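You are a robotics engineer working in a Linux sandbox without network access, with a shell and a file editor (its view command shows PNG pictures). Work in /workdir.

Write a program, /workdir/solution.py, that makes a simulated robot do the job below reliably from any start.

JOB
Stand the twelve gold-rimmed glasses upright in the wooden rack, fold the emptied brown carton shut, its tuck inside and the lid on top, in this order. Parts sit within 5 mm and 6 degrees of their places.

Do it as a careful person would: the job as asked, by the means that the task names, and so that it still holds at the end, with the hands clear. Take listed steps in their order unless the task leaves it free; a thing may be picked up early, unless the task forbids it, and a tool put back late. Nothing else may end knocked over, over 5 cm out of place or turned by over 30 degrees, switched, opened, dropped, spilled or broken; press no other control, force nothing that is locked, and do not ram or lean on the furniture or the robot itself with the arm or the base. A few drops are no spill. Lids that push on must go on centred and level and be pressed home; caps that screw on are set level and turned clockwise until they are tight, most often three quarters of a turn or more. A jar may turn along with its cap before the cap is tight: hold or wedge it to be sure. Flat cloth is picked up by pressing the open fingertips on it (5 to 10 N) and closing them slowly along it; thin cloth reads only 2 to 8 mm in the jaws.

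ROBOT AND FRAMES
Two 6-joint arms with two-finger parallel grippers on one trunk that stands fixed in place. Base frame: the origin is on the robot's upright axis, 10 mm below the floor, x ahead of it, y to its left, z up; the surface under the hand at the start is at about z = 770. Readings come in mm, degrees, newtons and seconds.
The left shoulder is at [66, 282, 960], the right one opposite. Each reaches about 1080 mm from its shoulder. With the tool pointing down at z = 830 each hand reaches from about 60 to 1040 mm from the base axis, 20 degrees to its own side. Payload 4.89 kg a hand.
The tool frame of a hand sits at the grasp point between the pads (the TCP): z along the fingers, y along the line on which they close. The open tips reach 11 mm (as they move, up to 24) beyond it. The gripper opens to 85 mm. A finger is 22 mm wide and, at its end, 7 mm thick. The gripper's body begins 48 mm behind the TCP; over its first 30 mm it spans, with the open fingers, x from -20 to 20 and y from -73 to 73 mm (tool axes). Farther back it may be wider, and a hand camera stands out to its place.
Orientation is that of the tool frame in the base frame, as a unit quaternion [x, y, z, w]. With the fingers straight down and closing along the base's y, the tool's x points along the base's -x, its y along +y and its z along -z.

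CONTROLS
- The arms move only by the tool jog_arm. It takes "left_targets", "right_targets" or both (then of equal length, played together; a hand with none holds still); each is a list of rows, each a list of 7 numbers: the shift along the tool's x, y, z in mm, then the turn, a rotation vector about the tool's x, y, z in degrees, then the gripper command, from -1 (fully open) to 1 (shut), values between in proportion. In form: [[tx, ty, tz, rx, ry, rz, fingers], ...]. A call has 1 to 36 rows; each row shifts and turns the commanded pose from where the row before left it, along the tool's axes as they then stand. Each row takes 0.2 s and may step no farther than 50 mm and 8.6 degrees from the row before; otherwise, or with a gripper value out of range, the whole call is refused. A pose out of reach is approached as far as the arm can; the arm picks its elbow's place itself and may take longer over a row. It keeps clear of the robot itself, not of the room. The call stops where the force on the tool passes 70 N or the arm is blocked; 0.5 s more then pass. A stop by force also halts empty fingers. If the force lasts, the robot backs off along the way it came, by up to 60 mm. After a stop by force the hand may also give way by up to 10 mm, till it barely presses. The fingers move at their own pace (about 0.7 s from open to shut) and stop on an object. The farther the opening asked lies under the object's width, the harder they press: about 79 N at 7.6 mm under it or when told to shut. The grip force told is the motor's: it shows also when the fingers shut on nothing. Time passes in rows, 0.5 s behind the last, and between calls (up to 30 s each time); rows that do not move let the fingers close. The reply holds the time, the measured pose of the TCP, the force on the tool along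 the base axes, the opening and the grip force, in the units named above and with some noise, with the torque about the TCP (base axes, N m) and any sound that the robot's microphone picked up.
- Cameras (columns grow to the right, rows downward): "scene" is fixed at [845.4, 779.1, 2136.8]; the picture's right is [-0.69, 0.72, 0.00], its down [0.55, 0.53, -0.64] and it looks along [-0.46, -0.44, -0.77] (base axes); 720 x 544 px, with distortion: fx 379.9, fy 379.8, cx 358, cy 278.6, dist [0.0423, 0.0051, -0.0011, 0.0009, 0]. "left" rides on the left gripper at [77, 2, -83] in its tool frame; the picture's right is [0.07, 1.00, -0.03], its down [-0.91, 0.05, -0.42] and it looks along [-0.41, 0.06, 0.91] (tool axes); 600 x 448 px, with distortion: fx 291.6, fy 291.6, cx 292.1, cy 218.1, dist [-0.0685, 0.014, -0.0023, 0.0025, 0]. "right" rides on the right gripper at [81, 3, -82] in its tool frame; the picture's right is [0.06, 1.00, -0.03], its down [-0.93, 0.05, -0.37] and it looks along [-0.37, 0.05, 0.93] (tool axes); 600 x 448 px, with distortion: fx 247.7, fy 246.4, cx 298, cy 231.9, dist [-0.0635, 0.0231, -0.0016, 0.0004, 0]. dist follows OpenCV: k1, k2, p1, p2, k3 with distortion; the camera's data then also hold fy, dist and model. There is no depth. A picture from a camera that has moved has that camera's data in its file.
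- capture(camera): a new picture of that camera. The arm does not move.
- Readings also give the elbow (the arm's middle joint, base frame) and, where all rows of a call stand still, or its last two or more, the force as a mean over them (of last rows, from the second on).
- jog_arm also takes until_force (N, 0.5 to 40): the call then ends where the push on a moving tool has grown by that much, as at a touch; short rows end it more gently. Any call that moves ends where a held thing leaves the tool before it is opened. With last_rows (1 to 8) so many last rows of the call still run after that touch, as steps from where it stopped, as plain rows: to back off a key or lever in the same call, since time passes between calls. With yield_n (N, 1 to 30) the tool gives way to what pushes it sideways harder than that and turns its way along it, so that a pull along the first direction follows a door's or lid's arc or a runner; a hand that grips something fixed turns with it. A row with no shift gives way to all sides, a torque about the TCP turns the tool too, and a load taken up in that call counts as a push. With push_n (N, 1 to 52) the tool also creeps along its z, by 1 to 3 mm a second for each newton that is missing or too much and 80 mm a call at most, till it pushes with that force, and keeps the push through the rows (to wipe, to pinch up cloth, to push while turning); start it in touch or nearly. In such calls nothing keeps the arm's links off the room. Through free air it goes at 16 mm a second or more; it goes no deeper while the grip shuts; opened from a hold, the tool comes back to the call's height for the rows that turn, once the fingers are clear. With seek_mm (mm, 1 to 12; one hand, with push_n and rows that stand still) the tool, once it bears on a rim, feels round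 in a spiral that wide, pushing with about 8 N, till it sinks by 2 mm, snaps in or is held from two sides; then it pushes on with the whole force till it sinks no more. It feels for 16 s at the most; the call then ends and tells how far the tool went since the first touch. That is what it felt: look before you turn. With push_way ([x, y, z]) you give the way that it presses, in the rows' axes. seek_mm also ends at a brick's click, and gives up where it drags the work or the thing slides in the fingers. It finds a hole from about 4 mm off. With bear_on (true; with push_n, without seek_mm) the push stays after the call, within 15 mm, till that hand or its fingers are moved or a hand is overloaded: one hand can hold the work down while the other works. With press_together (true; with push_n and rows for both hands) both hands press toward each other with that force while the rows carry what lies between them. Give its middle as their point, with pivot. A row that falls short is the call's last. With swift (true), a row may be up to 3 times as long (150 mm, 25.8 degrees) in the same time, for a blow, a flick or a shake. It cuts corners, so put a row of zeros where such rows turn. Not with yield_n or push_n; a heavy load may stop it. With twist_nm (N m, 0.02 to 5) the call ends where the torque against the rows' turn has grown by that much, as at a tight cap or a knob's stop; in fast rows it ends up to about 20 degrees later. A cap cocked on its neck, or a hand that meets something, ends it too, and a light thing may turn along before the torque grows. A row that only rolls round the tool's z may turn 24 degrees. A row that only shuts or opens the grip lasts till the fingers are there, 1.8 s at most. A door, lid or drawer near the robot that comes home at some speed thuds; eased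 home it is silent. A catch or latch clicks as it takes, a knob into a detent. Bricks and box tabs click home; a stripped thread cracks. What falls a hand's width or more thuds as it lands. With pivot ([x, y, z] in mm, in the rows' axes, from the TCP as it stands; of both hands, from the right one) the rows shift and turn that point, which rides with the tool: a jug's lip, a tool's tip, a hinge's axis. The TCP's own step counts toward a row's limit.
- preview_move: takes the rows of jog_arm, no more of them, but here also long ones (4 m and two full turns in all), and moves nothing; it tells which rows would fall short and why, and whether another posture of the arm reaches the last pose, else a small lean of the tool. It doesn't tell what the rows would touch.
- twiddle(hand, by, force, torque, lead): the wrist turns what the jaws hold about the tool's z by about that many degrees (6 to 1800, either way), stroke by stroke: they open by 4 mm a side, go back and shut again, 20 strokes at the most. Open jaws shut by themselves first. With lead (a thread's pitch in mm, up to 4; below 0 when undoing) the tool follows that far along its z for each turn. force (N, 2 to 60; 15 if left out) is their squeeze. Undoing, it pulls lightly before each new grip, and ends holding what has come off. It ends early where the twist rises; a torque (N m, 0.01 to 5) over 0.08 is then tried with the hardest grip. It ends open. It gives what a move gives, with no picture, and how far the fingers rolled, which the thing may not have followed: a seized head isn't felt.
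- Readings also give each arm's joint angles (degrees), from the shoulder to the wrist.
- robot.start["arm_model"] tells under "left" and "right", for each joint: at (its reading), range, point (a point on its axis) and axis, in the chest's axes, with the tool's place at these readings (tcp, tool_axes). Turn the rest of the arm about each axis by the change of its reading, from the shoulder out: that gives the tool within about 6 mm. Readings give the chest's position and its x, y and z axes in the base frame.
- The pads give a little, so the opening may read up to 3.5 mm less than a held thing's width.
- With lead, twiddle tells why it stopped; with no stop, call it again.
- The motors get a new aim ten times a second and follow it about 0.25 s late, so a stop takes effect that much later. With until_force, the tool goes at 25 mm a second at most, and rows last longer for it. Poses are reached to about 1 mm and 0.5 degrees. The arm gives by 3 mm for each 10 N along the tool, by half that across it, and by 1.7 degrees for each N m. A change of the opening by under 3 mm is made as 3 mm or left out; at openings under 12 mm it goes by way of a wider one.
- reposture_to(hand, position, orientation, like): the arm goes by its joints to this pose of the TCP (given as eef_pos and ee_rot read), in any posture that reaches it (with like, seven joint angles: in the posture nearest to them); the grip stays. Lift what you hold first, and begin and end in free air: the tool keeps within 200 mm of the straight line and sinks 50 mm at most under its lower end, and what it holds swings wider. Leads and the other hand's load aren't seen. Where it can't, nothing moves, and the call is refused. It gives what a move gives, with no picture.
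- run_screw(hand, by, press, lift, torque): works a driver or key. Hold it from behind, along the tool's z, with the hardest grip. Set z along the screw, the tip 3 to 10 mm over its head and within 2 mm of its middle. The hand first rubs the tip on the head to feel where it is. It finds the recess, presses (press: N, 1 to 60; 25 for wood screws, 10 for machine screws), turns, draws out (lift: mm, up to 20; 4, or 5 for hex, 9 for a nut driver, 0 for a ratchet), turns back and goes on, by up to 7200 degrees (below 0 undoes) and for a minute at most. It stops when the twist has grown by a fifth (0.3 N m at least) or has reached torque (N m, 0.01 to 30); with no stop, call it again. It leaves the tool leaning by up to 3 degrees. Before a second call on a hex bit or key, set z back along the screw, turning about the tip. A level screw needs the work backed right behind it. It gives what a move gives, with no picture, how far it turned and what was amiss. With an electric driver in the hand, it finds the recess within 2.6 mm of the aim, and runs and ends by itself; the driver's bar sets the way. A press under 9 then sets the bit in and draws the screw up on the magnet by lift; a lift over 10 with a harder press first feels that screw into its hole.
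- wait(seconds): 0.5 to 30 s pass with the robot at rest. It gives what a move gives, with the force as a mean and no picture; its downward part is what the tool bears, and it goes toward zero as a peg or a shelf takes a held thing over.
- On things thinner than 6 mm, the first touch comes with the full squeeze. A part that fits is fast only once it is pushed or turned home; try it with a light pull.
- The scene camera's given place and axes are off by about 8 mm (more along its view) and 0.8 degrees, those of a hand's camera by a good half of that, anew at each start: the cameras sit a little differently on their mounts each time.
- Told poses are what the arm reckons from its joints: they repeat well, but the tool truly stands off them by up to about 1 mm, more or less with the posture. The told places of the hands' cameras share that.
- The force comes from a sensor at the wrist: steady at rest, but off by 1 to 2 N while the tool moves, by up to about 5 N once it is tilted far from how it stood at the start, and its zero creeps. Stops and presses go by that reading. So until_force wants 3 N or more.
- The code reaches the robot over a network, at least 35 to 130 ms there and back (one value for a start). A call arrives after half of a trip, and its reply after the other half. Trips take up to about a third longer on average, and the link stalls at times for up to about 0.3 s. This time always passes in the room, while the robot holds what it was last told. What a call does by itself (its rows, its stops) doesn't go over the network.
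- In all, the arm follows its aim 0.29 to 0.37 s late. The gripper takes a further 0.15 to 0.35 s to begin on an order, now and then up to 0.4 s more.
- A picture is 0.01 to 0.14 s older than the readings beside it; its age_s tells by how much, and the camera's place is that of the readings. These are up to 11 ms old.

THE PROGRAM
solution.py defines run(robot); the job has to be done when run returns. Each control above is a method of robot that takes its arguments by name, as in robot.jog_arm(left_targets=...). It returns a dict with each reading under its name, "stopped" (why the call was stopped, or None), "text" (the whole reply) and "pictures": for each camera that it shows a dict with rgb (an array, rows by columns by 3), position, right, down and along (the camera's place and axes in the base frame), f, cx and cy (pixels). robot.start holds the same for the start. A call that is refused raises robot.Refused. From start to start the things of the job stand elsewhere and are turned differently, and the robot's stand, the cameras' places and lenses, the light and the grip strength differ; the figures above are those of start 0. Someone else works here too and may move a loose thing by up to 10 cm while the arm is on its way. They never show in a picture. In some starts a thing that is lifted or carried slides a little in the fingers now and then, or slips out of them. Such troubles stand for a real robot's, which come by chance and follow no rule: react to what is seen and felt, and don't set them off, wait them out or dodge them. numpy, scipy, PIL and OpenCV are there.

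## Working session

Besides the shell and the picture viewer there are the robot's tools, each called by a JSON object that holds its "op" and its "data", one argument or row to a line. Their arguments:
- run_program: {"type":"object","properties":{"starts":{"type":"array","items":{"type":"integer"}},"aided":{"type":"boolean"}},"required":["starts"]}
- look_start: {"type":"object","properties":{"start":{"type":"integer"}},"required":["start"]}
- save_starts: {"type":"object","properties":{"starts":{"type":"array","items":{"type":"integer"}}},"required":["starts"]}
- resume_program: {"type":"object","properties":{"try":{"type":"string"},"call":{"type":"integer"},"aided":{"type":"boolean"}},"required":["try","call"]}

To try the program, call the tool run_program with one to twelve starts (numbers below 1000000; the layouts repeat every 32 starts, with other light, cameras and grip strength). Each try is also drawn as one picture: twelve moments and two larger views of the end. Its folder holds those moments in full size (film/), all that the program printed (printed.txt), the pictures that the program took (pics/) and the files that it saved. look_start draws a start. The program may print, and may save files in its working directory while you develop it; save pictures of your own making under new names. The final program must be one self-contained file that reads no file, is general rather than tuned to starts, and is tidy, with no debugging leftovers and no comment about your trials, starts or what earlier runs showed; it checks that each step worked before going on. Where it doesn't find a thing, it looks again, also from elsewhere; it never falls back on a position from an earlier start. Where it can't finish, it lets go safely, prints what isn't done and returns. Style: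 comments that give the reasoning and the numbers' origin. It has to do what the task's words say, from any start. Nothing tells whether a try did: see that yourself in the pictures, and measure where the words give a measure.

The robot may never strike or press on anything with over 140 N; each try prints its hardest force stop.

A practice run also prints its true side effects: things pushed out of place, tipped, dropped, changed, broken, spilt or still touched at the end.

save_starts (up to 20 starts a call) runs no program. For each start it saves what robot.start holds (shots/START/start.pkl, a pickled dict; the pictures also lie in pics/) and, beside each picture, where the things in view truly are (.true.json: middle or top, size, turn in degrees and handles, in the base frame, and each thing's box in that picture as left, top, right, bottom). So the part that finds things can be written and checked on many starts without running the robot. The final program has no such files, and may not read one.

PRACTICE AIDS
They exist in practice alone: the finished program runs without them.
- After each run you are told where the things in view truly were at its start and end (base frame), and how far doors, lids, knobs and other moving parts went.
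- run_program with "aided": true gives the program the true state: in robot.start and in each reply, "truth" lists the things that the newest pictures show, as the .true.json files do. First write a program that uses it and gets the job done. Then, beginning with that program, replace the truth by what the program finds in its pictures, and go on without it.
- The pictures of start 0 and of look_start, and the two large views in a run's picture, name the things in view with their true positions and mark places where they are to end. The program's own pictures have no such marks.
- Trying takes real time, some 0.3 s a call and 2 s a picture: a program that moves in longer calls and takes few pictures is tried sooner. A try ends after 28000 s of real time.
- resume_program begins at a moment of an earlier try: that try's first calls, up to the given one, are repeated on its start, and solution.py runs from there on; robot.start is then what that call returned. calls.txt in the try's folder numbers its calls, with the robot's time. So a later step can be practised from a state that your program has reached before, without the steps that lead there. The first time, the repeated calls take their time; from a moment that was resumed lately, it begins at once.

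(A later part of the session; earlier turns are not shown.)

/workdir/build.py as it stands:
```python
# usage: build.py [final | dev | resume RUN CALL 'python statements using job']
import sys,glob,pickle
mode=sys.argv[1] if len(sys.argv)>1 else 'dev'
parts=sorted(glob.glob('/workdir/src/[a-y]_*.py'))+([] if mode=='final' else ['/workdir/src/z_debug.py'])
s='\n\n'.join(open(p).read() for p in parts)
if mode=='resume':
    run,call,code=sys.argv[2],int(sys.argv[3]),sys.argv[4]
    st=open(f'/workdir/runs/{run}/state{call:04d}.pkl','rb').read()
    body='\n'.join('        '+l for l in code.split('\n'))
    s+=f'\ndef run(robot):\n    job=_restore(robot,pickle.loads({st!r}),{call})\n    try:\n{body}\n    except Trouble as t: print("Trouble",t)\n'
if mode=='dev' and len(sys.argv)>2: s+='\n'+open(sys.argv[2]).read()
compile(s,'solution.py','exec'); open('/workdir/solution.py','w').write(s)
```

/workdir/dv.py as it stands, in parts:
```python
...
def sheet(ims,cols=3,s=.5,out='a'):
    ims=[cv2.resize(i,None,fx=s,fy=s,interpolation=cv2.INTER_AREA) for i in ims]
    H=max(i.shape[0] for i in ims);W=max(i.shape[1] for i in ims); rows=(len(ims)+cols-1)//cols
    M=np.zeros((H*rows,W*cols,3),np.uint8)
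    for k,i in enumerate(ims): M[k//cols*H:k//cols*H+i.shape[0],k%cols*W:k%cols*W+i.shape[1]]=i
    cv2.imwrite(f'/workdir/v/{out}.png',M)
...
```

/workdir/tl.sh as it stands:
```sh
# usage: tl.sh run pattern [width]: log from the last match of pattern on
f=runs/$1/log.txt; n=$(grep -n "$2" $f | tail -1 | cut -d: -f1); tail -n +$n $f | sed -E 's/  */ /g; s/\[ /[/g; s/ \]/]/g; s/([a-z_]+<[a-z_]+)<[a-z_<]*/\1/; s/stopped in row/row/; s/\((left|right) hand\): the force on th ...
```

{"op": "run_program", "data": {
  "starts": [33,34,36,40,42,46,47,50],
  "aided": true
}}

```text
start 33: the program ran to its end; ended at 641 s after 281 calls; force stops 0; side effects: dozen carton tuck is still touched; picture: runs/070_start33/film.png
truly, at the start (base frame, mm): wooden glass rack middle [757.0, -51.0, 770.0], turned -94.0 degrees; gold-rimmed shot glass middle [911.0, 291.0, 795.0], turned -107.0 degrees; gold-rimmed shot glass middle [896.0, 241.0, 795.0], turned -107.0 degrees; gold-rimmed shot glass middle [880.0, 191.0, 795.0], turned -107.0 degrees; gold-rimmed shot glass middle [864.0, 142.0, 795.0], turned -107.0 degrees; gold-rimmed shot glass middle [860.0, 307.0, 795.0], turned -107.0 degrees; gold-rimmed shot glass middle [845.0, 257.0, 795.0], turned -107.0 degrees; gold-rimmed shot glass middle [829.0, 207.0, 795.0], turned -107.0 degrees; gold-rimmed shot glass middle [813.0, 158.0, 795.0], turned -107.0 degrees; gold-rimmed shot glass middle [809.0, 323.0, 795.0], turned -107.0 degrees; gold-rimmed shot glass middle [793.0, 273.0, 795.0], turned -107.0 degrees; gold-rimmed shot glass middle [778.0, 223.0, 795.0], turned -107.0 degrees; gold-rimmed shot glass middle [762.0, 174.0, 795.0], turned -107.0 degrees; brown carton middle [837.0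, 232.0, 794.0], turned -107.0 degrees; kitchen scale tare button middle [705.0, 451.0, 780.0], slid to -0.0 (shut 0.0, open 2.0); kitchen scale middle [769.0, 530.0, 770.0], turned -71.0 degrees
truly, at the end (base frame, mm): wooden glass rack middle [749.0, -48.0, 770.0], turned -93.0 degrees; gold-rimmed shot glass middle [751.0, -16.0, 801.0], turned -107.0 degrees; gold-rimmed shot glass middle [744.0, -140.0, 801.0], turned 46.0 degrees; gold-rimmed shot glass middle [682.0, -138.0, 801.0], turned -106.0 degrees; gold-rimmed shot glass middle [747.0, -77.0, 801.0], turned 47.0 degrees; gold-rimmed shot glass middle [806.0, -145.0, 801.0], turned 48.0 degrees; gold-rimmed shot glass middle [754.0, 47.0, 802.0], turned -106.0 degrees; gold-rimmed shot glass middle [809.0, -82.0, 801.0], turned 50.0 degrees; gold-rimmed shot glass middle [686.0, -75.0, 801.0], turned -107.0 degrees; gold-rimmed shot glass middle [691.0, 50.0, 801.0], turned -107.0 degrees; gold-rimmed shot glass middle [813.0, -19.0, 801.0], turned 48.0 degrees; gold-rimmed shot glass middle [689.0, -13.0, 801.0], turned -107.0 degrees; gold-rimmed shot glass middle [817.0, 45.0, 801.0], turned 48.0 degrees; brown carton middle [622.0, 279.0, 794.0], turned -107.0 degrees; brown carton slotted tuck middle [454.0, 331.0, 838.0], turned to -2.4 degrees (shut 0.0, open 80.0); brown carton top flap middle [468.0, 326.0, 814.0], turned to 83.8 degrees (shut 0.0, open 100.0)
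truly, parts that move: kitchen scale tare button slides from 0 (shut) to 2 (open) mm: -0 at the start, -0 to -0 on the way, -0 at the end; brown carton slotted tuck turns from 0 (shut) to 80 (open) degrees: 40 at the start, -2.4 to 40.1 on the way, -2.4 at the end; brown carton front wall turns from 0 (shut) to 90 (open) degrees: 90 at the start, 90 to 90 on the way, 90 at the end; brown carton top flap turns from 0 (shut) to 100 (open) degrees: 87.1 at the start, 83.8 to 91.3 on the way, 83.8 at the end; brown carton lid turns from 0 (shut) to 100 (open) degrees: 60 at the start, 60 to 60.5 on the way, 60.5 at the end; brown carton back wall turns from 0 (shut) to 90 (open) degrees: 40.1 at the start, 40.1 to 42 on the way, 42 at the end
Not done: a pose was out of reach

start 34: the program ran to its end; ended at 623 s after 264 calls; force stops 0; side effects: dozen carton flap is still touched; picture: runs/070_start34/film.png
truly, at the start (base frame, mm): wooden glass rack middle [736.0, -100.0, 765.0], turned -101.0 degrees; gold-rimmed shot glass middle [898.0, 244.0, 791.0], turned -101.0 degrees; gold-rimmed shot glass middle [888.0, 190.0, 791.0], turned -101.0 degrees; gold-rimmed shot glass middle [877.0, 136.0, 791.0], turned -101.0 degrees; gold-rimmed shot glass middle [867.0, 83.0, 791.0], turned -101.0 degrees; gold-rimmed shot glass middle [843.0, 255.0, 791.0], turned -101.0 degrees; gold-rimmed shot glass middle [833.0, 201.0, 791.0], turned -101.0 degrees; gold-rimmed shot glass middle [822.0, 147.0, 791.0], turned -101.0 degrees; gold-rimmed shot glass middle [812.0, 93.0, 791.0], turned -101.0 degrees; gold-rimmed shot glass middle [788.0, 265.0, 791.0], turned -101.0 degrees; gold-rimmed shot glass middle [777.0, 212.0, 791.0], turned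 -101.0 degrees; gold-rimmed shot glass middle [767.0, 158.0, 791.0], turned -101.0 degrees; gold-rimmed shot glass middle [756.0, 104.0, 791.0], turned -101.0 degrees; brown carton middle [827.0, 174.0, 790.0], turned -101.0 degrees; kitchen scale tare button middle [639.0, 383.0, 774.0], slid to -0.0 (shut 0.0, open 2.0); brown carton slotted tuck middle [626.0, 213.0, 768.0], turned to 40.0 degrees (shut 0.0, open 80.0)
truly, at the end (base frame, mm): wooden glass rack middle [736.0, -100.0, 765.0], turned -101.0 degrees; gold-rimmed shot glass middle [742.0, -66.0, 798.0], turned -101.0 degrees; gold-rimmed shot glass middle [716.0, -198.0, 798.0], turned 40.0 degrees; gold-rimmed shot glass middle [650.0, -183.0, 798.0], turned -100.0 degrees; gold-rimmed shot glass middle [730.0, -132.0, 798.0], turned 37.0 degrees; gold-rimmed shot glass middle [780.0, -210.0, 798.0], turned 39.0 degrees; gold-rimmed shot glass middle [667.0, -120.0, 798.0], turned -100.0 degrees; gold-rimmed shot glass middle [795.0, -146.0, 798.0], turned 41.0 degrees; gold-rimmed shot glass middle [755.0, -2.0, 798.0], turned -101.0 degrees; gold-rimmed shot glass middle [689.0, 11.0, 798.0], turned -101.0 degrees; gold-rimmed shot glass middle [808.0, -81.0, 798.0], turned 39.0 degrees; gold-rimmed shot glass middle [678.0, -53.0, 798.0], turned -99.0 degrees; gold-rimmed shot glass middle [820.0, -16.0, 798.0], turned 38.0 degrees; brown carton middle [688.0, 182.0, 790.0], turned -102.0 degrees; brown carton top flap middle [630.0, 193.0, 827.0], turned to -0.0 degrees (shut 0.0, open 100.0); brown carton slotted tuck middle [658.0, 188.0, 817.0], turned to 0.6 degrees (shut 0.0, open 80.0)
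truly, parts that move: kitchen scale tare button slides from 0 (shut) to 2 (open) mm: -0 at the start, -0 to -0 on the way, -0 at the end; brown carton slotted tuck turns from 0 (shut) to 80 (open) degrees: 40 at the start, 0.2 to 40.2 on the way, 0.6 at the end; brown carton lid turns from 0 (shut) to 100 (open) degrees: 60 at the start, 60 to 60.5 on the way, 60.5 at the end; brown carton front wall turns from 0 (shut) to 90 (open) degrees: 90 at the start, 90 to 90 on the way, 90 at the end; brown carton back wall turns from 0 (shut) to 90 (open) degrees: 40.2 at the start, 40.2 to 42.1 on the way, 42.1 at the end; brown carton top flap turns from 0 (shut) to 100 (open) degrees: 87.5 at the start, -0 to 90.5 on the way, -0 at the end
Not done: the lid does not lie flat

start 36: the program ran to its end; ended at 653 s after 277 calls; force stops 0; side effects: dozen carton flap is still touched; picture: runs/070_start36/film.png
truly, at the start (base frame, mm): wooden glass rack middle [763.0, 11.0, 774.0], turned -86.0 degrees; gold-rimmed shot glass middle [838.0, 375.0, 800.0], turned -85.0 degrees; gold-rimmed shot glass middle [844.0, 321.0, 800.0], turned -85.0 degrees; gold-rimmed shot glass middle [849.0, 267.0, 800.0], turned -85.0 degrees; gold-rimmed shot glass middle [854.0, 213.0, 800.0], turned -85.0 degrees; gold-rimmed shot glass middle [783.0, 370.0, 800.0], turned -85.0 degrees; gold-rimmed shot glass middle [788.0, 316.0, 800.0], turned -85.0 degrees; gold-rimmed shot glass middle [793.0, 262.0, 800.0], turned -85.0 degrees; gold-rimmed shot glass middle [798.0, 208.0, 800.0], turned -85.0 degrees; gold-rimmed shot glass middle [727.0, 365.0, 800.0], turned -85.0 degrees; gold-rimmed shot glass middle [732.0, 311.0, 800.0], turned -85.0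 degrees; gold-rimmed shot glass middle [737.0, 256.0, 800.0], turned -85.0 degrees; gold-rimmed shot glass middle [743.0, 202.0, 800.0], turned -85.0 degrees; brown carton middle [791.0, 289.0, 799.0], turned -85.0 degrees; kitchen scale tare button middle [626.0, 467.0, 784.0], slid to -0.0 (shut 0.0, open 2.0); kitchen scale middle [645.0, 568.0, 773.0], turned -43.0 degrees
truly, at the end (base frame, mm): wooden glass rack middle [743.0, 10.0, 774.0], turned -87.0 degrees; gold-rimmed shot glass middle [741.0, 40.0, 807.0], turned -84.0 degrees; gold-rimmed shot glass middle [684.0, -93.0, 807.0], turned 62.0 degrees; gold-rimmed shot glass middle [801.0, 111.0, 807.0], turned -84.0 degrees; gold-rimmed shot glass middle [748.0, -88.0, 807.0], turned 52.0 degrees; gold-rimmed shot glass middle [745.0, -22.0, 807.0], turned 53.0 degrees; gold-rimmed shot glass middle [738.0, 108.0, 807.0], turned -85.0 degrees; gold-rimmed shot glass middle [815.0, -84.0, 807.0], turned 53.0 degrees; gold-rimmed shot glass middle [681.0, -28.0, 807.0], turned -85.0 degrees; gold-rimmed shot glass middle [671.0, 103.0, 807.0], turned -84.0 degrees; gold-rimmed shot glass middle [811.0, -19.0, 807.0], turned 56.0 degrees; gold-rimmed shot glass middle [677.0, 38.0, 807.0], turned -86.0 degrees; gold-rimmed shot glass middle [807.0, 47.0, 807.0], turned 54.0 degrees; brown carton middle [610.0, 267.0, 799.0], turned -85.0 degrees; brown carton top flap middle [552.0, 261.0, 836.0], turned to -0.0 degrees (shut 0.0, open 100.0); brown carton slotted tuck middle [580.0, 264.0, 825.0], turned to -0.6 degrees (shut 0.0, open 80.0)
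truly, parts that move: kitchen scale tare button slides from 0 (shut) to 2 (open) mm: -0 at the start, -0 to -0 on the way, -0 at the end; brown carton lid turns from 0 (shut) to 100 (open) degrees: 60 at the start, 60 to 60.6 on the way, 60.6 at the end; brown carton slotted tuck turns from 0 (shut) to 80 (open) degrees: 40 at the start, -1.7 to 40.2 on the way, -0.6 at the end; brown carton top flap turns from 0 (shut) to 100 (open) degrees: 87.1 at the start, -0 to 91.1 on the way, -0 at the end; brown carton front wall turns from 0 (shut) to 90 (open) degrees: 90 at the start, 90 to 90 on the way, 90 at the end; brown carton back wall turns from 0 (shut) to 90 (open) degrees: 40.2 at the start, 40.2 to 42.2 on the way, 42.2 at the end
Not done: the lid does not lie flat

start 40: the program ran to its end; ended at 266 s after 137 calls; force stops 1, the hardest at 70 N; side effects: dozen glass03 is still touched; picture: runs/070_start40/film.png
truly, at the start (base frame, mm): wooden glass rack middle [747.0, -97.0, 763.0], turned -97.0 degrees; gold-rimmed shot glass middle [847.0, 270.0, 787.0], turned -84.0 degrees; gold-rimmed shot glass middle [852.0, 220.0, 787.0], turned -84.0 degrees; gold-rimmed shot glass middle [857.0, 170.0, 787.0], turned -84.0 degrees; gold-rimmed shot glass middle [863.0, 120.0, 787.0], turned -84.0 degrees; gold-rimmed shot glass middle [795.0, 265.0, 787.0], turned -84.0 degrees; gold-rimmed shot glass middle [800.0, 215.0, 787.0], turned -84.0 degrees; gold-rimmed shot glass middle [806.0, 165.0, 787.0], turned -84.0 degrees; gold-rimmed shot glass middle [811.0, 115.0, 787.0], turned -84.0 degrees; gold-rimmed shot glass middle [744.0, 260.0, 787.0], turned -84.0 degrees; gold-rimmed shot glass middle [749.0, 209.0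, 787.0], turned -84.0 degrees; gold-rimmed shot glass middle [754.0, 159.0, 787.0], turned -84.0 degrees; gold-rimmed shot glass middle [759.0, 109.0, 787.0], turned -84.0 degrees; brown carton middle [803.0, 190.0, 786.0], turned -84.0 degrees; kitchen scale tare button middle [653.0, 446.0, 773.0], slid to -0.0 (shut 0.0, open 2.0); brown carton slotted tuck middle [615.0, 170.0, 766.0], turned to 40.0 degrees (shut 0.0, open 80.0)
truly, at the end (base frame, mm): wooden glass rack middle [795.0, -121.0, 763.0], turned -97.0 degrees; gold-rimmed shot glass middle [799.0, -92.0, 793.0], turned -85.0 degrees; gold-rimmed shot glass middle [852.0, 220.0, 787.0], turned -84.0 degrees; gold-rimmed shot glass middle [674.0, -176.0, 785.0], turned -84.0 degrees; gold-rimmed shot glass middle [863.0, 120.0, 787.0], turned -84.0 degrees; gold-rimmed shot glass middle [795.0, 264.0, 787.0], turned -84.0 degrees; gold-rimmed shot glass middle [808.0, -31.0, 793.0], turned -84.0 degrees; gold-rimmed shot glass middle [806.0, 164.0, 787.0], turned -84.0 degrees; gold-rimmed shot glass middle [732.0, -144.0, 794.0], turned -85.0 degrees; gold-rimmed shot glass middle [746.0, -24.0, 793.0], turned -84.0 degrees; gold-rimmed shot glass middle [749.0, 209.0, 787.0], turned -84.0 degrees; gold-rimmed shot glass middle [738.0, -84.0, 793.0], turned -84.0 degrees; gold-rimmed shot glass middle [869.0, -36.0, 837.0], turned 43.0 degrees; brown carton middle [803.0, 189.0, 786.0], turned -84.0 degrees; measuring jug middle [945.0, -84.0, 827.0], turned -145.0 degrees; brown carton lid middle [938.0, 203.0, 867.0], turned to 60.2 degrees (shut 0.0, open 100.0)
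truly, parts that move: kitchen scale tare button slides from 0 (shut) to 2 (open) mm: -0 at the start, -0 to -0 on the way, -0 at the end; brown carton slotted tuck turns from 0 (shut) to 80 (open) degrees: 40 at the start, 40 to 40.1 on the way, 40.1 at the end; brown carton lid turns from 0 (shut) to 100 (open) degrees: 60 at the start, 60 to 60.2 on the way, 60.2 at the end; brown carton top flap turns from 0 (shut) to 100 (open) degrees: 87 at the start, 87 to 87.9 on the way, 87.9 at the end; brown carton back wall turns from 0 (shut) to 90 (open) degrees: 40.1 at the start, 40.1 to 41 on the way, 41 at the end; brown carton front wall turns from 0 (shut) to 90 (open) degrees: 90 at the start, 90 to 90 on the way, 90 at the end
Not done: stopped in row 5 (right hand): the force on the tool passed its limit at 70 N (the readings are from after the stop); the commanded pose is now the measured one

start 42: the program ran to its end; ended at 809 s after 359 calls; force stops 0; side effects: none; picture: runs/070_start42/film.png
truly, at the start (base frame, mm): wooden glass rack middle [742.0, 2.0, 768.0], turned -78.0 degrees; gold-rimmed shot glass middle [831.0, 376.0, 794.0], turned -78.0 degrees; gold-rimmed shot glass middle [842.0, 324.0, 794.0], turned -78.0 degrees; gold-rimmed shot glass middle [853.0, 272.0, 794.0], turned -78.0 degrees; gold-rimmed shot glass middle [863.0, 220.0, 794.0], turned -78.0 degrees; gold-rimmed shot glass middle [778.0, 365.0, 794.0], turned -78.0 degrees; gold-rimmed shot glass middle [788.0, 313.0, 794.0], turned -78.0 degrees; gold-rimmed shot glass middle [799.0, 261.0, 794.0], turned -78.0 degrees; gold-rimmed shot glass middle [810.0, 209.0, 794.0], turned -78.0 degrees; gold-rimmed shot glass middle [724.0, 353.0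, 794.0], turned -78.0 degrees; gold-rimmed shot glass middle [735.0, 301.0, 794.0], turned -78.0 degrees; gold-rimmed shot glass middle [746.0, 250.0, 794.0], turned -78.0 degrees; gold-rimmed shot glass middle [756.0, 198.0, 794.0], turned -78.0 degrees; brown carton middle [794.0, 287.0, 793.0], turned -78.0 degrees; kitchen scale tare button middle [567.0, 502.0, 778.0], slid to -0.0 (shut 0.0, open 2.0); kitchen scale middle [654.0, 554.0, 768.0], turned -92.0 degrees
truly, at the end (base frame, mm): wooden glass rack middle [617.0, 201.0, 841.0], turned 13.0 degrees; gold-rimmed shot glass middle [584.0, 194.0, 873.0], turned -79.0 degrees; gold-rimmed shot glass middle [724.0, 160.0, 873.0], turned 151.0 degrees; gold-rimmed shot glass middle [511.0, 241.0, 873.0], turned 13.0 degrees; gold-rimmed shot glass middle [712.0, 222.0, 873.0], turned 152.0 degrees; gold-rimmed shot glass middle [648.0, 207.0, 873.0], turned 61.0 degrees; gold-rimmed shot glass middle [523.0, 179.0, 873.0], turned 12.0 degrees; gold-rimmed shot glass middle [698.0, 285.0, 873.0], turned 153.0 degrees; gold-rimmed shot glass middle [662.0, 144.0, 873.0], turned 13.0 degrees; gold-rimmed shot glass middle [539.0, 117.0, 873.0], turned 12.0 degrees; gold-rimmed shot glass middle [634.0, 268.0, 873.0], turned 153.0 degrees; gold-rimmed shot glass middle [600.0, 130.0, 873.0], turned 12.0 degrees; gold-rimmed shot glass middle [571.0, 256.0, 873.0], turned 151.0 degrees; brown carton middle [630.0, 247.0, 793.0], turned -77.0 degrees; brown carton top flap middle [575.0, 234.0, 829.0], turned to -0.0 degrees (shut 0.0, open 100.0); brown carton slotted tuck middle [601.0, 240.0, 819.0], turned to 0.2 degrees (shut 0.0, open 80.0)
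truly, parts that move: kitchen scale tare button slides from 0 (shut) to 2 (open) mm: -0 at the start, -0 to -0 on the way, -0 at the end; brown carton slotted tuck turns from 0 (shut) to 80 (open) degrees: 40 at the start, 0.2 to 40.1 on the way, 0.2 at the end; brown carton top flap turns from 0 (shut) to 100 (open) degrees: 87.1 at the start, -0 to 91.3 on the way, -0 at the end; brown carton front wall turns from 0 (shut) to 90 (open) degrees: 90 at the start, 90 to 90 on the way, 90 at the end; brown carton lid turns from 0 (shut) to 100 (open) degrees: 60 at the start, -0 to 60.5 on the way, -0 at the end; brown carton back wall turns from 0 (shut) to 90 (open) degrees: 40.2 at the start, 40.2 to 42.1 on the way, 42.1 at the end
12
Done.

start 46: the program ran to its end; ended at 221 s after 116 calls; force stops 0; side effects: none; picture: runs/070_start46/film.png
truly, at the start (base frame, mm): wooden glass rack middle [736.0, -139.0, 770.0], turned -87.0 degrees; gold-rimmed shot glass middle [884.0, 236.0, 794.0], turned -91.0 degrees; gold-rimmed shot glass middle [884.0, 185.0, 794.0], turned -91.0 degrees; gold-rimmed shot glass middle [883.0, 133.0, 794.0], turned -91.0 degrees; gold-rimmed shot glass middle [883.0, 82.0, 794.0], turned -91.0 degrees; gold-rimmed shot glass middle [831.0, 236.0, 794.0], turned -91.0 degrees; gold-rimmed shot glass middle [831.0, 185.0, 794.0], turned -91.0 degrees; gold-rimmed shot glass middle [830.0, 134.0, 794.0], turned -91.0 degrees; gold-rimmed shot glass middle [830.0, 82.0, 794.0], turned -91.0 degrees; gold-rimmed shot glass middle [778.0, 237.0, 794.0], turned -91.0 degrees; gold-rimmed shot glass middle [778.0, 186.0, 794.0], turned -91.0 degrees; gold-rimmed shot glass middle [778.0, 134.0, 794.0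], turned -91.0 degrees; gold-rimmed shot glass middle [777.0, 83.0, 794.0], turned -91.0 degrees; brown carton middle [831.0, 159.0, 793.0], turned -91.0 degrees; brown carton slotted tuck middle [638.0, 161.0, 773.0], turned to 40.0 degrees (shut 0.0, open 80.0); brown carton top flap middle [657.0, 161.0, 764.0], turned to 87.1 degrees (shut 0.0, open 100.0)
truly, at the end (base frame, mm): wooden glass rack middle [715.0, -139.0, 770.0], turned -87.0 degrees; gold-rimmed shot glass middle [772.0, -41.0, 800.0], turned -89.0 degrees; gold-rimmed shot glass middle [884.0, 185.0, 794.0], turned -91.0 degrees; gold-rimmed shot glass middle [717.0, -170.0, 800.0], turned -91.0 degrees; gold-rimmed shot glass middle [883.0, 82.0, 794.0], turned -91.0 degrees; gold-rimmed shot glass middle [831.0, 236.0, 794.0], turned -91.0 degrees; gold-rimmed shot glass middle [656.0, -174.0, 800.0], turned -91.0 degrees; gold-rimmed shot glass middle [830.0, 134.0, 794.0], turned -91.0 degrees; gold-rimmed shot glass middle [714.0, -108.0, 800.0], turned -90.0 degrees; gold-rimmed shot glass middle [778.0, 237.0, 794.0], turned -91.0 degrees; gold-rimmed shot glass middle [778.0, 186.0, 794.0], turned -91.0 degrees; gold-rimmed shot glass middle [710.0, -46.0, 800.0], turned -90.0 degrees; gold-rimmed shot glass middle [777.0, 83.0, 794.0], turned -91.0 degrees; brown carton middle [831.0, 159.0, 793.0], turned -91.0 degrees; brown carton front wall middle [717.0, 160.0, 763.0], turned to 90.0 degrees (shut 0.0, open 90.0); brown carton top flap middle [657.0, 161.0, 764.0], turned to 87.7 degrees (shut 0.0, open 100.0)
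truly, parts that move: brown carton slotted tuck turns from 0 (shut) to 80 (open) degrees: 40 at the start, 40 to 40 on the way, 40 at the end; brown carton top flap turns from 0 (shut) to 100 (open) degrees: 87.1 at the start, 87.1 to 87.7 on the way, 87.7 at the end; kitchen scale tare button slides from 0 (shut) to 2 (open) mm: -0 at the start, -0 to -0 on the way, -0 at the end; brown carton lid turns from 0 (shut) to 100 (open) degrees: 60 at the start, 60 to 60.1 on the way, 60.1 at the end; brown carton front wall turns from 0 (shut) to 90 (open) degrees: 90 at the start, 90 to 90 on the way, 90 at the end; brown carton back wall turns from 0 (shut) to 90 (open) degrees: 40.1 at the start, 40.1 to 40.7 on the way, 40.7 at the end
Not done: a glass is not in its cell

start 47: the program ran to its end; ended at 183 s after 97 calls; force stops 0; side effects: dozen glass20 is still touched; picture: runs/070_start47/film.png
truly, at the start (base frame, mm): wooden glass rack middle [732.0, -131.0, 777.0], turned -104.0 degrees; gold-rimmed shot glass middle [924.0, 193.0, 804.0], turned -108.0 degrees; gold-rimmed shot glass middle [906.0, 141.0, 804.0], turned -108.0 degrees; gold-rimmed shot glass middle [889.0, 89.0, 804.0], turned -108.0 degrees; gold-rimmed shot glass middle [872.0, 36.0, 804.0], turned -108.0 degrees; gold-rimmed shot glass middle [870.0, 211.0, 804.0], turned -108.0 degrees; gold-rimmed shot glass middle [853.0, 159.0, 804.0], turned -108.0 degrees; gold-rimmed shot glass middle [835.0, 107.0, 804.0], turned -108.0 degrees; gold-rimmed shot glass middle [818.0, 54.0, 804.0], turned -108.0 degrees; gold-rimmed shot glass middle [816.0, 229.0, 804.0], turned -108.0 degrees; gold-rimmed shot glass middle [799.0, 177.0, 804.0], turned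 -108.0 degrees; gold-rimmed shot glass middle [781.0, 124.0, 804.0], turned -108.0 degrees; gold-rimmed shot glass middle [764.0, 72.0, 804.0], turned -108.0 degrees; brown carton middle [844.0, 133.0, 802.0], turned -108.0 degrees; brown carton slotted tuck middle [647.0, 198.0, 780.0], turned to 40.0 degrees (shut 0.0, open 80.0); round tray middle [727.0, -454.0, 779.0], turned -88.0 degrees
truly, at the end (base frame, mm): wooden glass rack middle [732.0, -131.0, 777.0], turned -104.0 degrees; gold-rimmed shot glass middle [754.0, -99.0, 822.0], turned -106.0 degrees; gold-rimmed shot glass middle [899.0, 142.0, 804.0], turned -106.0 degrees; gold-rimmed shot glass middle [644.0, -211.0, 810.0], turned -106.0 degrees; gold-rimmed shot glass middle [868.0, 37.0, 804.0], turned -106.0 degrees; gold-rimmed shot glass middle [860.0, 211.0, 804.0], turned -106.0 degrees; gold-rimmed shot glass middle [845.0, 158.0, 804.0], turned -106.0 degrees; gold-rimmed shot glass middle [829.0, 106.0, 804.0], turned -106.0 degrees; gold-rimmed shot glass middle [814.0, 53.0, 804.0], turned -106.0 degrees; gold-rimmed shot glass middle [806.0, 228.0, 804.0], turned -106.0 degrees; gold-rimmed shot glass middle [790.0, 175.0, 804.0], turned -106.0 degrees; gold-rimmed shot glass middle [775.0, 122.0, 804.0], turned -106.0 degrees; gold-rimmed shot glass middle [759.0, 69.0, 804.0], turned -106.0 degrees; brown carton middle [837.0, 132.0, 802.0], turned -106.0 degrees; measuring jug middle [960.0, -144.0, 840.0], turned -118.0 degrees; brown carton front wall middle [719.0, 167.0, 770.0], turned to 90.0 degrees (shut 0.0, open 90.0)
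truly, parts that move: brown carton slotted tuck turns from 0 (shut) to 80 (open) degrees: 40 at the start, -0.1 to 40 on the way, -0.1 at the end; brown carton top flap turns from 0 (shut) to 100 (open) degrees: 87.1 at the start, 87.1 to 90.9 on the way, 90.2 at the end; brown carton lid turns from 0 (shut) to 100 (open) degrees: 60 at the start, 60 to 60.1 on the way, 60.1 at the end; brown carton front wall turns from 0 (shut) to 90 (open) degrees: 90 at the start, 90 to 90 on the way, 90 at the end; kitchen scale tare button slides from 0 (shut) to 2 (open) mm: -0 at the start, -0 to -0 on the way, -0 at the end; brown carton back wall turns from 0 (shut) to 90 (open) degrees: 40.2 at the start, 40.2 to 40.9 on the way, 40.9 at the end
Not done: a glass did not go into its pocket

start 50: the program ran to its end; ended at 471 s after 203 calls; force stops 0; side effects: none; picture: runs/070_start50/film.png
truly, at the start (base frame, mm): wooden glass rack middle [783.0, -129.0, 766.0], turned -65.0 degrees; gold-rimmed shot glass middle [922.0, 238.0, 790.0], turned -99.0 degrees; gold-rimmed shot glass middle [914.0, 187.0, 790.0], turned -99.0 degrees; gold-rimmed shot glass middle [905.0, 136.0, 790.0], turned -99.0 degrees; gold-rimmed shot glass middle [897.0, 85.0, 790.0], turned -99.0 degrees; gold-rimmed shot glass middle [869.0, 247.0, 790.0], turned -99.0 degrees; gold-rimmed shot glass middle [861.0, 196.0, 790.0], turned -99.0 degrees; gold-rimmed shot glass middle [852.0, 144.0, 790.0], turned -99.0 degrees; gold-rimmed shot glass middle [844.0, 93.0, 790.0], turned -99.0 degrees; gold-rimmed shot glass middle [817.0, 255.0, 790.0], turned -99.0 degrees; gold-rimmed shot glass middle [808.0, 204.0, 790.0], turned -99.0 degrees; gold-rimmed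 shot glass middle [800.0, 153.0, 790.0], turned -99.0 degrees; gold-rimmed shot glass middle [791.0, 102.0, 790.0], turned -99.0 degrees; brown carton middle [857.0, 170.0, 789.0], turned -99.0 degrees; brown carton slotted tuck middle [665.0, 202.0, 769.0], turned to 40.0 degrees (shut 0.0, open 80.0); kitchen scale tare button middle [725.0, 374.0, 776.0], slid to -0.0 (shut 0.0, open 2.0)
truly, at the end (base frame, mm): wooden glass rack middle [753.0, -124.0, 766.0], turned -64.0 degrees; gold-rimmed shot glass middle [740.0, -95.0, 797.0], turned -97.0 degrees; gold-rimmed shot glass middle [904.0, 180.0, 791.0], turned -97.0 degrees; gold-rimmed shot glass middle [795.0, -68.0, 797.0], turned -97.0 degrees; gold-rimmed shot glass middle [892.0, 77.0, 791.0], turned -97.0 degrees; gold-rimmed shot glass middle [836.0, 240.0, 791.0], turned -96.0 degrees; gold-rimmed shot glass middle [683.0, -123.0, 797.0], turned -97.0 degrees; gold-rimmed shot glass middle [795.0, -208.0, 797.0], turned 76.0 degrees; gold-rimmed shot glass middle [767.0, -12.0, 797.0], turned -97.0 degrees; gold-rimmed shot glass middle [656.0, -66.0, 797.0], turned -97.0 degrees; gold-rimmed shot glass middle [824.0, -126.0, 797.0], turned 78.0 degrees; gold-rimmed shot glass middle [712.0, -42.0, 797.0], turned -97.0 degrees; gold-rimmed shot glass middle [850.0, -180.0, 797.0], turned 77.0 degrees; brown carton middle [848.0, 160.0, 789.0], turned -97.0 degrees; brown carton front wall middle [734.0, 173.0, 759.0], turned to 90.0 degrees (shut 0.0, open 90.0); brown carton lid middle [989.0, 144.0, 871.0], turned to 60.5 degrees (shut 0.0, open 100.0)
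truly, parts that move: brown carton slotted tuck turns from 0 (shut) to 80 (open) degrees: 40 at the start, 0 to 40 on the way, 0.7 at the end; kitchen scale tare button slides from 0 (shut) to 2 (open) mm: -0 at the start, -0 to -0 on the way, -0 at the end; brown carton lid turns from 0 (shut) to 100 (open) degrees: 60 at the start, 60 to 60.5 on the way, 60.5 at the end; brown carton front wall turns from 0 (shut) to 90 (open) degrees: 90 at the start, 89.9 to 90 on the way, 90 at the end; brown carton top flap turns from 0 (shut) to 100 (open) degrees: 87.1 at the start, 87.1 to 91.1 on the way, 91.1 at the end; brown carton back wall turns from 0 (shut) to 90 (open) degrees: 40.1 at the start, 40.1 to 42 on the way, 42 at the end
Not done: stopped in row 7 (left hand): the held thing left the tool; the commanded pose is now the measured one
```

```bash
cd /workdir; echo 33; sh tl.sh 070_start33 "== raise" 170; for s in 34 36; do echo $s; sh tl.sh 070_start$s "== fold_lid" 170; done; echo 46; sh tl.sh 070_start46 "== rack_up" 170; grep "rim sort" runs/070_start46/log.txt | awk '{printf "%s ",$NF}'; echo; echo 47;  sh tl.sh 070_start47 "== rack_up" 170 | head -22; echo 50; sh tl.sh 070_start50 "== rack_up" 170
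```

```text
33
== raise_front () after call 275
c276 r t633 look<pin [611.6 205.5 967.7] e [1.5 0.5 1.3] F [1.1 0.7 0.2] gap 0.0 
c277 CAP 62 right look<pin C[621,280,794]-107/0 stuck=1.7 tflap=90.3
 fit carton[622.9 279.5 759.5] -17.0 1.019 q0.95 seen1.00
c278 r t634 bear_down<press [628.7 209. 852.6] e [-0.2 0.6 0.1] F [0.7 0.7 1.1] gap 0.0 
c279 r t636 bear_down<press [628.8 208.9 846.5] e [-0.1 0.5 -6.] F [-1.1 -0.3 15.1] gap 0.0 
 lowest 62.5
c280 l t639 raise_front<fold [488.1 402.2 857.4] e [-0.3 -0.3 0.7] F [-1.7 0.7 1.] gap 1.6 
c281 r t641 arrive<raise_front [404. 305.5 904.] e [23.5 -10. -13.] F [1.4 -0.3 0.6] gap 0.0 REACH
!! TROUBLE raise_front Trouble('a pose was out of reach')
34
== fold_lid () after call 260
c261 l t612 arrive<fold_lid [714.2 176.1 987.6] e [0.3 0.6 -10.8] F [-0.5 0. -0.4] gap 0.0 
c262 l t620 bear_down<press [705.9 269.5 875.6] e [14.5 -2.6 15.4] F [-0.2 -0.9 -0.7] gap 0.0 
c263 l t621 bear_down<press [691.9 272.4 859.6] e [0.5 0.3 -0.6] F [-0.4 -0.2 -1.3] gap 0.0 
c264 l t623 bear_down<press [691.8 272.1 824.1] e [0.4 -0. -36.1] F [0. -0.5 -0.5] gap 0.0 
 lowest 39.6
!! TROUBLE fold_lid Trouble('the lid does not lie flat')
36
== fold_lid () after call 273
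c274 l t642 arrive<fold_lid [639.1 269.8 994.4] e [1. 0.1 -11.9] F [-0.4 0.1 0.1] gap 0.0 
c275 l t650 bear_down<press [601.9 356.3 885.6] e [13.3 1.2 16.9] F [0. 0.8 -0.2] gap 0.0 
c276 l t651 bear_down<press [587.5 354.7 869.8] e [-1.1 -0.4 1.1] F [-0.4 1.2 -0.3] gap 0.0 
c277 l t653 bear_down<press [587.2 354.6 840.3] e [-1.4 -0.5 -28.4] F [0.1 0.7 0.] gap 0.0 
 lowest 46.8
!! TROUBLE fold_lid Trouble('the lid does not lie flat')
46
== rack_upright ((0 2)) after call 114
c115 l t220 look<approach [778.2 183.7 895.7] e [0.4 -0.2 -0.2] F [-0.3 -0.7 -0.1] gap 2.0 
c116 CAP 30 left look<approach C[831,159,793]-91/0 fwall=90.0 tflap=87.7
 fit carton[829.8 158.2 760.9] -0.9 0.996 q0.87 seen0.62
 rim rack_upright<unpack at [777.7 184.6 825.9] off [-5.3 8.4 0.] q0.56
!! TROUBLE rack_upright Slipped('a glass is not in its cell')
q0.36 q0.27 q1.00 q1.00 q0.44 q0.44 q1.00 q1.00 q1.00 q1.00 q0.43 q0.37 q1.00 q1.00 q0.41 q0.48 q0.51 q0.26 q1.00 q1.00 q0.64 q0.67 q1.00 q1.00 
47
== rack_upright ((2 3)) after call 50
c51 l t111 look<approach [913.5 192.5 908.] e [-0.8 0.3 0.9] F [-0.5 0. -0.3] gap 2.0 
c52 CAP 18 left look<approach C[837,132,802]-106/0 clid=60.1 bwall=40.8
 fit carton[836.7 131.6 767.5] -16.5 1.066 q0.99 seen0.67
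 rim rack_upright<unpack at [914. 194.3 837.1] off [0. -0. 0.] q1.00
c53 l t112 arrive<take_from_inside [914.4 194.4 865.7] e [0.4 0.2 -0.4] F [-0.2 0.4 -0.5] gap 2.0 
c54 l t114 feel<take_from_inside [914.3 194.3 865.7] e [0.3 0.1 0.6] F [-0.7 0.1 -1.] gap 2.0 
c55 l t116 feel<take_from_inside [914.1 194.4 830.9] e [0.1 0.2 -0.2] F [0.1 -0.3 -0.4] gap 2.0 
c56 l t122 grip<take_from_inside [914. 194.3 831.2] e [-0. 0.1 0.1] F [0. -0.2 0.3] gap 12.5 
c57 l t126 look<approach [735.9 -99.8 919.5] e [-2.4 0.7 -1.6] F [0.1 0.1 -1.8] gap 12.5 
c58 CAP 19 left look<approach C[837,132,802]-106/0 fwall=90.0
 fit rack[731.1 -131.4 767.5] -14.4 1.066 q0.91 seen0.90
 rim check_hold<stand_in_rack at [735.8 -99.9 925.4] off [-2.4 -0.7 -0.7] tilt [7.2 5.7 -0.7] q1.00
c59 l t128 arrive<stand_in_rack [742.6 -98.6 856.] e [0.3 -0.4 0.3] F [-0.5 -0.5 -1.] gap 12.5 
c60 l t129 feel<stand_in_rack [742.4 -97.2 855.] e [0.1 1. 0.3] F [-1.3 0. -0.9] gap 12.5 
c61 l t131 feel<stand_in_rack [742.4 -97.5 847.6] e [0.1 0.7 18.9] F [-1.1 -0.3 1.1] gap 12.5 row 5 touch
c62 l t132 feel<stand_in_rack [746. -98.7 854.4] e [-0.3 -0.5 -0.3] F [-0.5 -0.2 -1.6] gap 12.5 
c63 l t134 feel<stand_in_rack [746.3 -98.8 848.5] e [-0. -0.6 19.8] F [-0.4 0.3 0.1] gap 12.5 row 5 touch
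c64 l t135 feel<stand_in_rack [744.3 -94.4 854.2] e [-0. 0.3 -0.5] F [-0.1 -0.6 -1.5] gap 12.5 
c65 l t137 feel<stand_in_rack [744.4 -94.7 848.] e [0.1 0. 19.3] F [-0.3 -0.2 0.4] gap 12.5 row 5 touch
c66 l t138 feel<stand_in_rack [740. -94.2 854.6] e [-0.3 0.5 -0.1] F [-0.3 -0.1 -1.2] gap 12.5 
c67 l t140 feel<stand_in_rack [740. -94.5 848.] e [-0.3 0.2 19.3] F [-1. -0.9 0.7] gap 12.5 row 5 touch
50
== rack_upturned ((1 3)) after call 197
c198 l t456 look<approach [849.9 241.6 881.5] e [-0.3 -0.6 0.3] F [-0.9 1.2 -0.2] gap 44.0 
c199 CAP 49 left look<approach C[848,160,789]-97/0 bwall=41.8 clid=60.4
 fit carton[848. 159.3 756.6] -6.3 1.007 q1.00 seen0.81
c200 l t462 grip<make_room [851.4 242.9 836.7] e [0.3 0.2 5.6] F [-2.6 1.2 10.4] gap 38.8 
c201 l t464 grip<release [825.3 245.7 838.2] e [0.3 -0.1 0.5] F [-1.1 -0.2 1.3] gap 44.0 
c202 l t469 grip<take_by_foot [830.4 246.2 825.4] e [0.2 0.1 -0.1] F [-0.8 0.3 0.9] gap 40.0 
c203 l t471 arrive<hand_over [829.3 245.6 908.9] e [389.4 190.5 23.2] F [-1. -0.2 0.2] gap 30.4 row 7 (left hand): the held thing left the tool; the commanded pose is now
!! TROUBLE rack_upturned Slipped('row 7 (left hand): the held thing left the tool; the commanded pose is now the measured one')
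```

```bash
cd /workdir && grep -n "fit rack\|==\|thud\|stands" runs/070_start40/log.txt | sed -E 's/  */ /g' | cut -c1-110 | tail -n +12 | head -40; sh tl.sh 070_start40 "== rack_up" 170
```

```text
78:== unpack () after call 29
79:== rack_upright ((2 1)) after call 29
90: fit rack[747.2 -96.5 753.5] -7.1 0.984 q0.89 seen0.75
104: rim stands<stand_in_rack<rac at [ 675.5 -179.5 823.7] off [-5.3 2.5 0. ] tilt [0. 0. 0.] q0.90
105:== rack_upright ((2 3)) after call 49
116: fit rack[ 795.2 -120.4 753.5] -6.6 0.984 q0.87 seen0.81
119: fit rack[ 794.7 -120.5 753.5] -6.5 0.984 q0.82 seen0.88
122: fit rack[ 795.4 -120.8 753.5] -6.6 0.984 q0.94 seen0.90
130: rim stands<stand_in_rack<rac at [798.9 -90.6 823.7] off [ 0.3 -1.1 0. ] tilt [0. 0. 0.] q1.00
131:== rack_upright ((1 0)) after call 67
142: fit rack[ 795.2 -120. 753.5] -6.6 0.984 q0.84 seen0.76
150: rim stands<stand_in_rack<rac at [ 731.3 -143.2 823.7] off [ 0.5 -1.3 0. ] tilt [0. 0. 0.] q1.00
151:== rack_upright ((1 2)) after call 81
162: fit rack[ 795.6 -120.8 753.5] -6.6 0.984 q0.88 seen0.86
170: rim stands<stand_in_rack<rac at [806.1 -30.1 823.7] off [ 1.7 -0.1 0. ] tilt [0. 0. 0.] q0.99
171:== rack_upright ((0 1)) after call 95
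182: fit rack[ 795.2 -120.6 753.5] -6.6 0.984 q0.83 seen0.79
190: rim stands<stand_in_rack<rac at [738.3 -83.4 823.7] off [-0.9 -0.5 0. ] tilt [0. 0. 0.] q1.00
191:== rack_upright ((0 3)) after call 109
202: fit rack[ 795.1 -120.5 753.5] -6.7 0.984 q0.76 seen0.83
210: rim stands<stand_in_rack<rac at [745.3 -22.8 823.7] off [ 0.7 -0.5 0. ] tilt [0. 0. 0.] q1.00
211:== rack_upturned ((0 0)) after call 123
227: fit rack[ 795.8 -121.2 753.5] -6.6 0.984 q0.77 seen0.51
== rack_upturned ((0 0)) after call 123
c124 l t228 look<approach [752.6 114.3 876.] e [-0.3 -0.1 -0.7] F [-0.9 -1.3 -1.7] gap 42.9 
c125 CAP 33 left look<approach C[803,190,786]-84/0 fwall=90.0 tflap=87.7
 fit carton[802.3 189.8 753.5] 6.0 0.984 q0.95 seen0.55
c126 l t233 grip<make_room [753.4 114. 832.6] e [1.5 -0.2 5.7] F [-2. -1.5 8.5] gap 37.6 
c127 l t236 grip<release [779.9 116.3 834.4] e [0.6 -0.4 0.8] F [-1.4 -1.4 -0.6] gap 43.2 
c128 l t240 grip<take_by_foot [783.4 118.3 821.8] e [0.4 -0.2 0.7] F [-1.1 -0.4 0.] gap 38.7 
c129 l t247 arrive<hand_over [440.1 53.4 882.6] e [0.5 -1.3 0.6] F [-1.7 -1. -1.1] gap 38.7 
c130 r t250 look<hand_over [440.8 -67.4 907.5] e [0.1 0.2 0.1] F [2.2 -1.4 1.3] gap 60.5 
c131 CAP 34 right look<hand_over C[803,189,786]-84/0 stuck=40.1 tflap=87.9
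 rim hand_over<rack_upturned at [440.7 -13.3 882.1] off [-0.3 -0.1 -0.5] tilt [-0.2 -0.1 -1.6] q0.78
c132 r t253 grip<hand_over [441. -18.2 884.2] e [0.3 -0.4 0.] F [1.7 -0.6 1.9] gap 44.5 
c133 l t254 grip<release [440.5 53.8 882.1] e [0.4 0.4 -0.5] F [-1.7 -0.6 -0.5] gap 52.5 
c134 l t258 hand_over<rack_upturned [501. 299.9 999.4] e [1. -0.1 -0.6] F [-0.2 0.5 -0.5] gap 52.5 
c135 r t265 look<approach [864.1 -39. 906.2] e [-0.7 -1. -0.9] F [0.9 0.3 -0.3] gap 44.5 
c136 CAP 35 right look<approach C[803,189,786]-84/0 clid=60.2
 fit rack[795.8 -121.2 753.5] -6.6 0.984 q0.77 seen0.51
 rim check_hold<stand_in_rack at [865.4 -38. 901.1] off [0.8 0.9 -0.7] tilt [0.9 0.4 -0.] q0.94
c137 r t266 arrive<stand_in_rack [866.2 -37.5 873.9] e [0.8 1.1 28.1] F [0.9 0.1 0.5] gap 44.5 row 5 (right hand): the force on the tool passed its limit at 70 N (the rea
!! TROUBLE rack_upturned Trouble('row 5 (right hand): the force on the tool passed its limit at 70 N (the readings are from after the stop); the commanded pose is now the
```

```bash
cd /workdir && sed -n 88,104p runs/070_start40/log.txt | sed -E 's/  */ /g' | cut -c1-150; python3 dv.py .75 3 070_start40 14 15 35 070_start47 19 070_start46 30 070_start50 49
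```

```text
c36 l t79 look<approach<stand_in_rack<rack_upright<unpack [ 675.7 -179.6 893.4] e [-0.1 0.6 -2.2] F [ 0.2 0.9 -0.8] gap 9.6 
c37 CAP 14 left look<approach<stand_in_rack<rack_upright<unpack C[803,190,786]-84/0
 fit rack[747.2 -96.5 753.5] -7.1 0.984 q0.89 seen0.75
 rim check_hold<stand_in_rack at [ 675.6 -179.7 899.8] off [ 0.8 0.5 -0.7] tilt [-0.5 -0.1 -0. ] q1.00
c38 l t80 arrive<stand_in_rack<rack_upright<unpack [ 675.6 -179.2 834.3] e [-0. 0.2 -0. ] F [ 0.3 -0.3 -0.7] gap 9.6 
c39 l t81 feel<stand_in_rack<rack_upright<unpack [ 675.7 -179.2 833.1] e [ 0.1 0.2 -0.2] F [-0.1 -0.2 -0.1] gap 9.6 
c40 l t83 feel<stand_in_rack<rack_upright<unpack [ 675.2 -179.8 827.4] e [-0.4 -0.4 20.1] F [-0.1 0.2 0.9] gap 9.6 stopped in row 5 (left hand): the f
c41 l t84 feel<stand_in_rack<rack_upright<unpack [ 679.4 -179.1 832.3] e [-0.2 0.3 -1. ] F [ 0.1 -0.2 -0.7] gap 9.6 
c42 l t86 feel<stand_in_rack<rack_upright<unpack [ 679.6 -179.5 827.3] e [-0. -0.1 20. ] F [-0.5 0.7 1.3] gap 9.9 stopped in row 5 (left hand): the fo
c43 l t87 feel<stand_in_rack<rack_upright<unpack [ 677.5 -175.9 833. ] e [-0.1 0.1 -0.3] F [ 0.4 0.3 -0.4] gap 9.9 
c44 l t88 feel<stand_in_rack<rack_upright<unpack [ 677.5 -175.8 827.4] e [-0.1 0.2 20.1] F [0.1 0.1 0.8] gap 9.9 stopped in row 5 (left hand): the for
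c45 l t89 feel<stand_in_rack<rack_upright<unpack [ 673.7 -175.9 832.7] e [ 0.1 0.1 -0.6] F [ 0.2 0.5 -0.4] gap 9.9 
c46 l t92 feel<stand_in_rack<rack_upright<unpack [ 674. -176.1 809.9] e [ 0.4 -0.1 2.6] F [-0.3 0.6 0.8] gap 10.4 stopped in row 9 (left hand): the fo
c47 l t94 grip<release<stand_in_rack<rack_upright<unpack [ 674.1 -176.1 809.9] e [0.1 0. 0. ] F [0.5 0.5 0.4] gap 0.0 
c48 l t96 look<stand_in_rack<rack_upright<unpack [ 673.9 -175.8 895. ] e [-0.1 0.3 0.1] F [0.4 0.2 0.1] gap 0.0 
c49 CAP 15 left look<stand_in_rack<rack_upright<unpack C[803,190,786]-84/0
 rim stands<stand_in_rack<rac at [ 675.5 -179.5 823.7] off [-5.3 2.5 0. ] tilt [0. 0. 0.] q0.90
```

View /workdir/v/a.png

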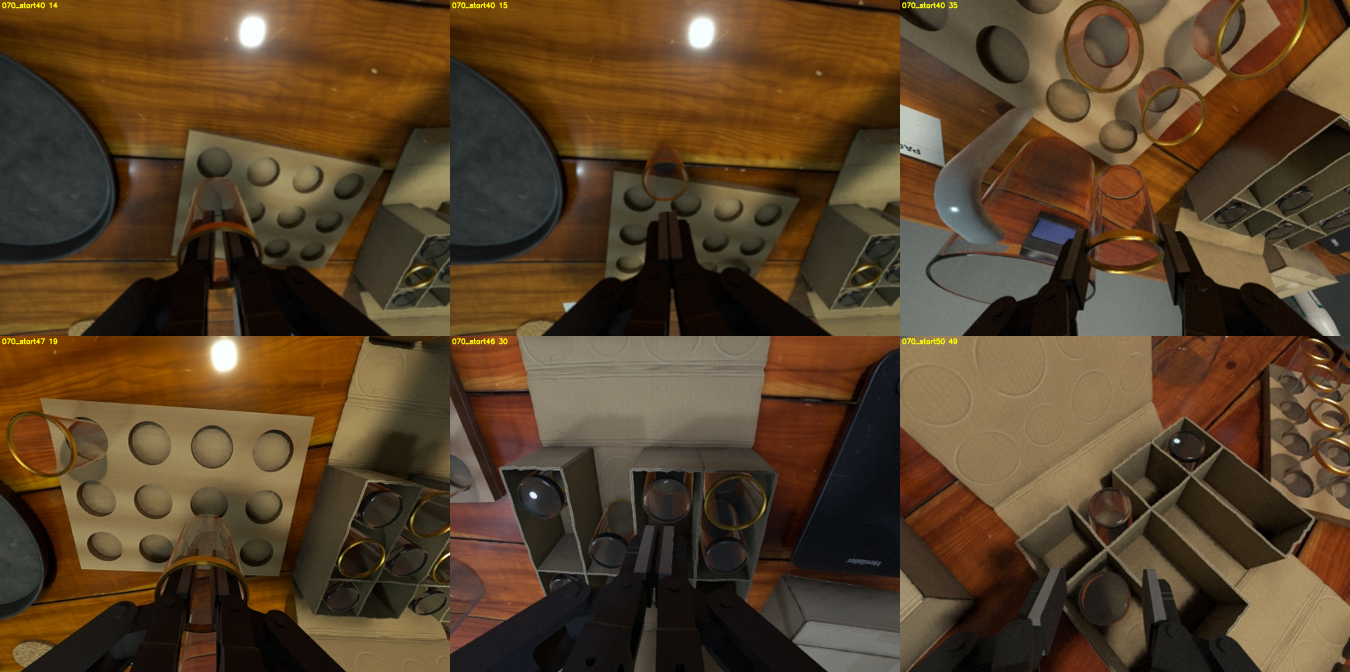

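```bash
cd /workdir && python3 - <<'E'
from dv import *
ims=[]
for r in ('070_start34','070_start36','070_start33'):
    f=sorted(glob.glob(f'runs/{r}/film/*'))[-1]; ims.append(cv2.resize(cv2.imread(f)[140:500,160:560],None,fx=3,fy=3,interpolation=cv2.INTER_CUBIC))
sheet(ims,3,.45)
E
grep -c "feel<stand_in_rack" runs/070*/log.txt; grep -c "rim stands<stand" runs/070*/log.txt; grep -B3 "left the tool" runs/061_start32/log.txt | sed -E 's/  */ /g' | cut -c1-190 | head -5
python3 build.py resume 070_start34 260 '
f,L,R=job.folder,job.left,job.right;carton=job.scene.carton
def behind(wall, lid):
    local = BACK_CREASE + BACK_WALL * ray(90 + wall) + 97 * ray(wall + lid) + LID_HOLD * Y
    return f.touching(rx(-25) @ rz(-90) @ DOWN, local, ray(wall + lid + 90))
clear = carton.at(200 * Z)[2] + 30
place, tool = behind(49, 75)
L.rise(clear).arrive().to(at_height(place, clear), tool).look(); L.to(place, step=25).look()
for k,lid in enumerate(np.linspace(75, 0, 14)):
    L.to(*behind(49, lid))
    if k%4==1: L.look()
for k,wall in enumerate(np.linspace(49, 2, 16)):
    L.to(*behind(wall, 0))
    if k%5==0 and k: L.look()
'
```

```text
runs/070_start33/log.txt:40
runs/070_start34/log.txt:24
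runs/070_start36/log.txt:28
runs/070_start40/log.txt:18
runs/070_start42/log.txt:62
runs/070_start46/log.txt:12
runs/070_start47/log.txt:40
runs/070_start50/log.txt:18
runs/070_start33/log.txt:12
runs/070_start34/log.txt:12
runs/070_start36/log.txt:12
runs/070_start40/log.txt:6
runs/070_start42/log.txt:14
runs/070_start46/log.txt:5
runs/070_start47/log.txt:1
runs/070_start50/log.txt:9
c140 l t291 grip<make_room<rack_upturned<unpack [739.3 199. 848.6] e [ 0.8 -0.4 5. ] F [-1.7 -0.8 11.1] gap 38.0 
c141 l t294 grip<release<make_room<rack_upturned<unpack [766.4 196.9 850.3] e [ 0.5 -0.8 0.7] F [-0.6 -1.4 1.8] gap 44.3 
c142 l t299 grip<take_by_foot<rack_upturned<unpack [771. 198.7 838.4] e [ 0.6 -0.1 0.4] F [ 0.3 -0.6 0.7] gap 39.3 
c143 l t304 arrive<hand_over<rack_upturned<unpack [561.7 100.1 930.9] e [122.3 44.4 32.7] F [ 0.7 -0.5 0.5] gap 34.4 stopped in row 21 (left hand): the held thing left the tool; the commande
!! TROUBLE rack_upturned Slipped('stopped in row 21 (left hand): the held thing left the tool; the commanded pose is now the measured one')
```

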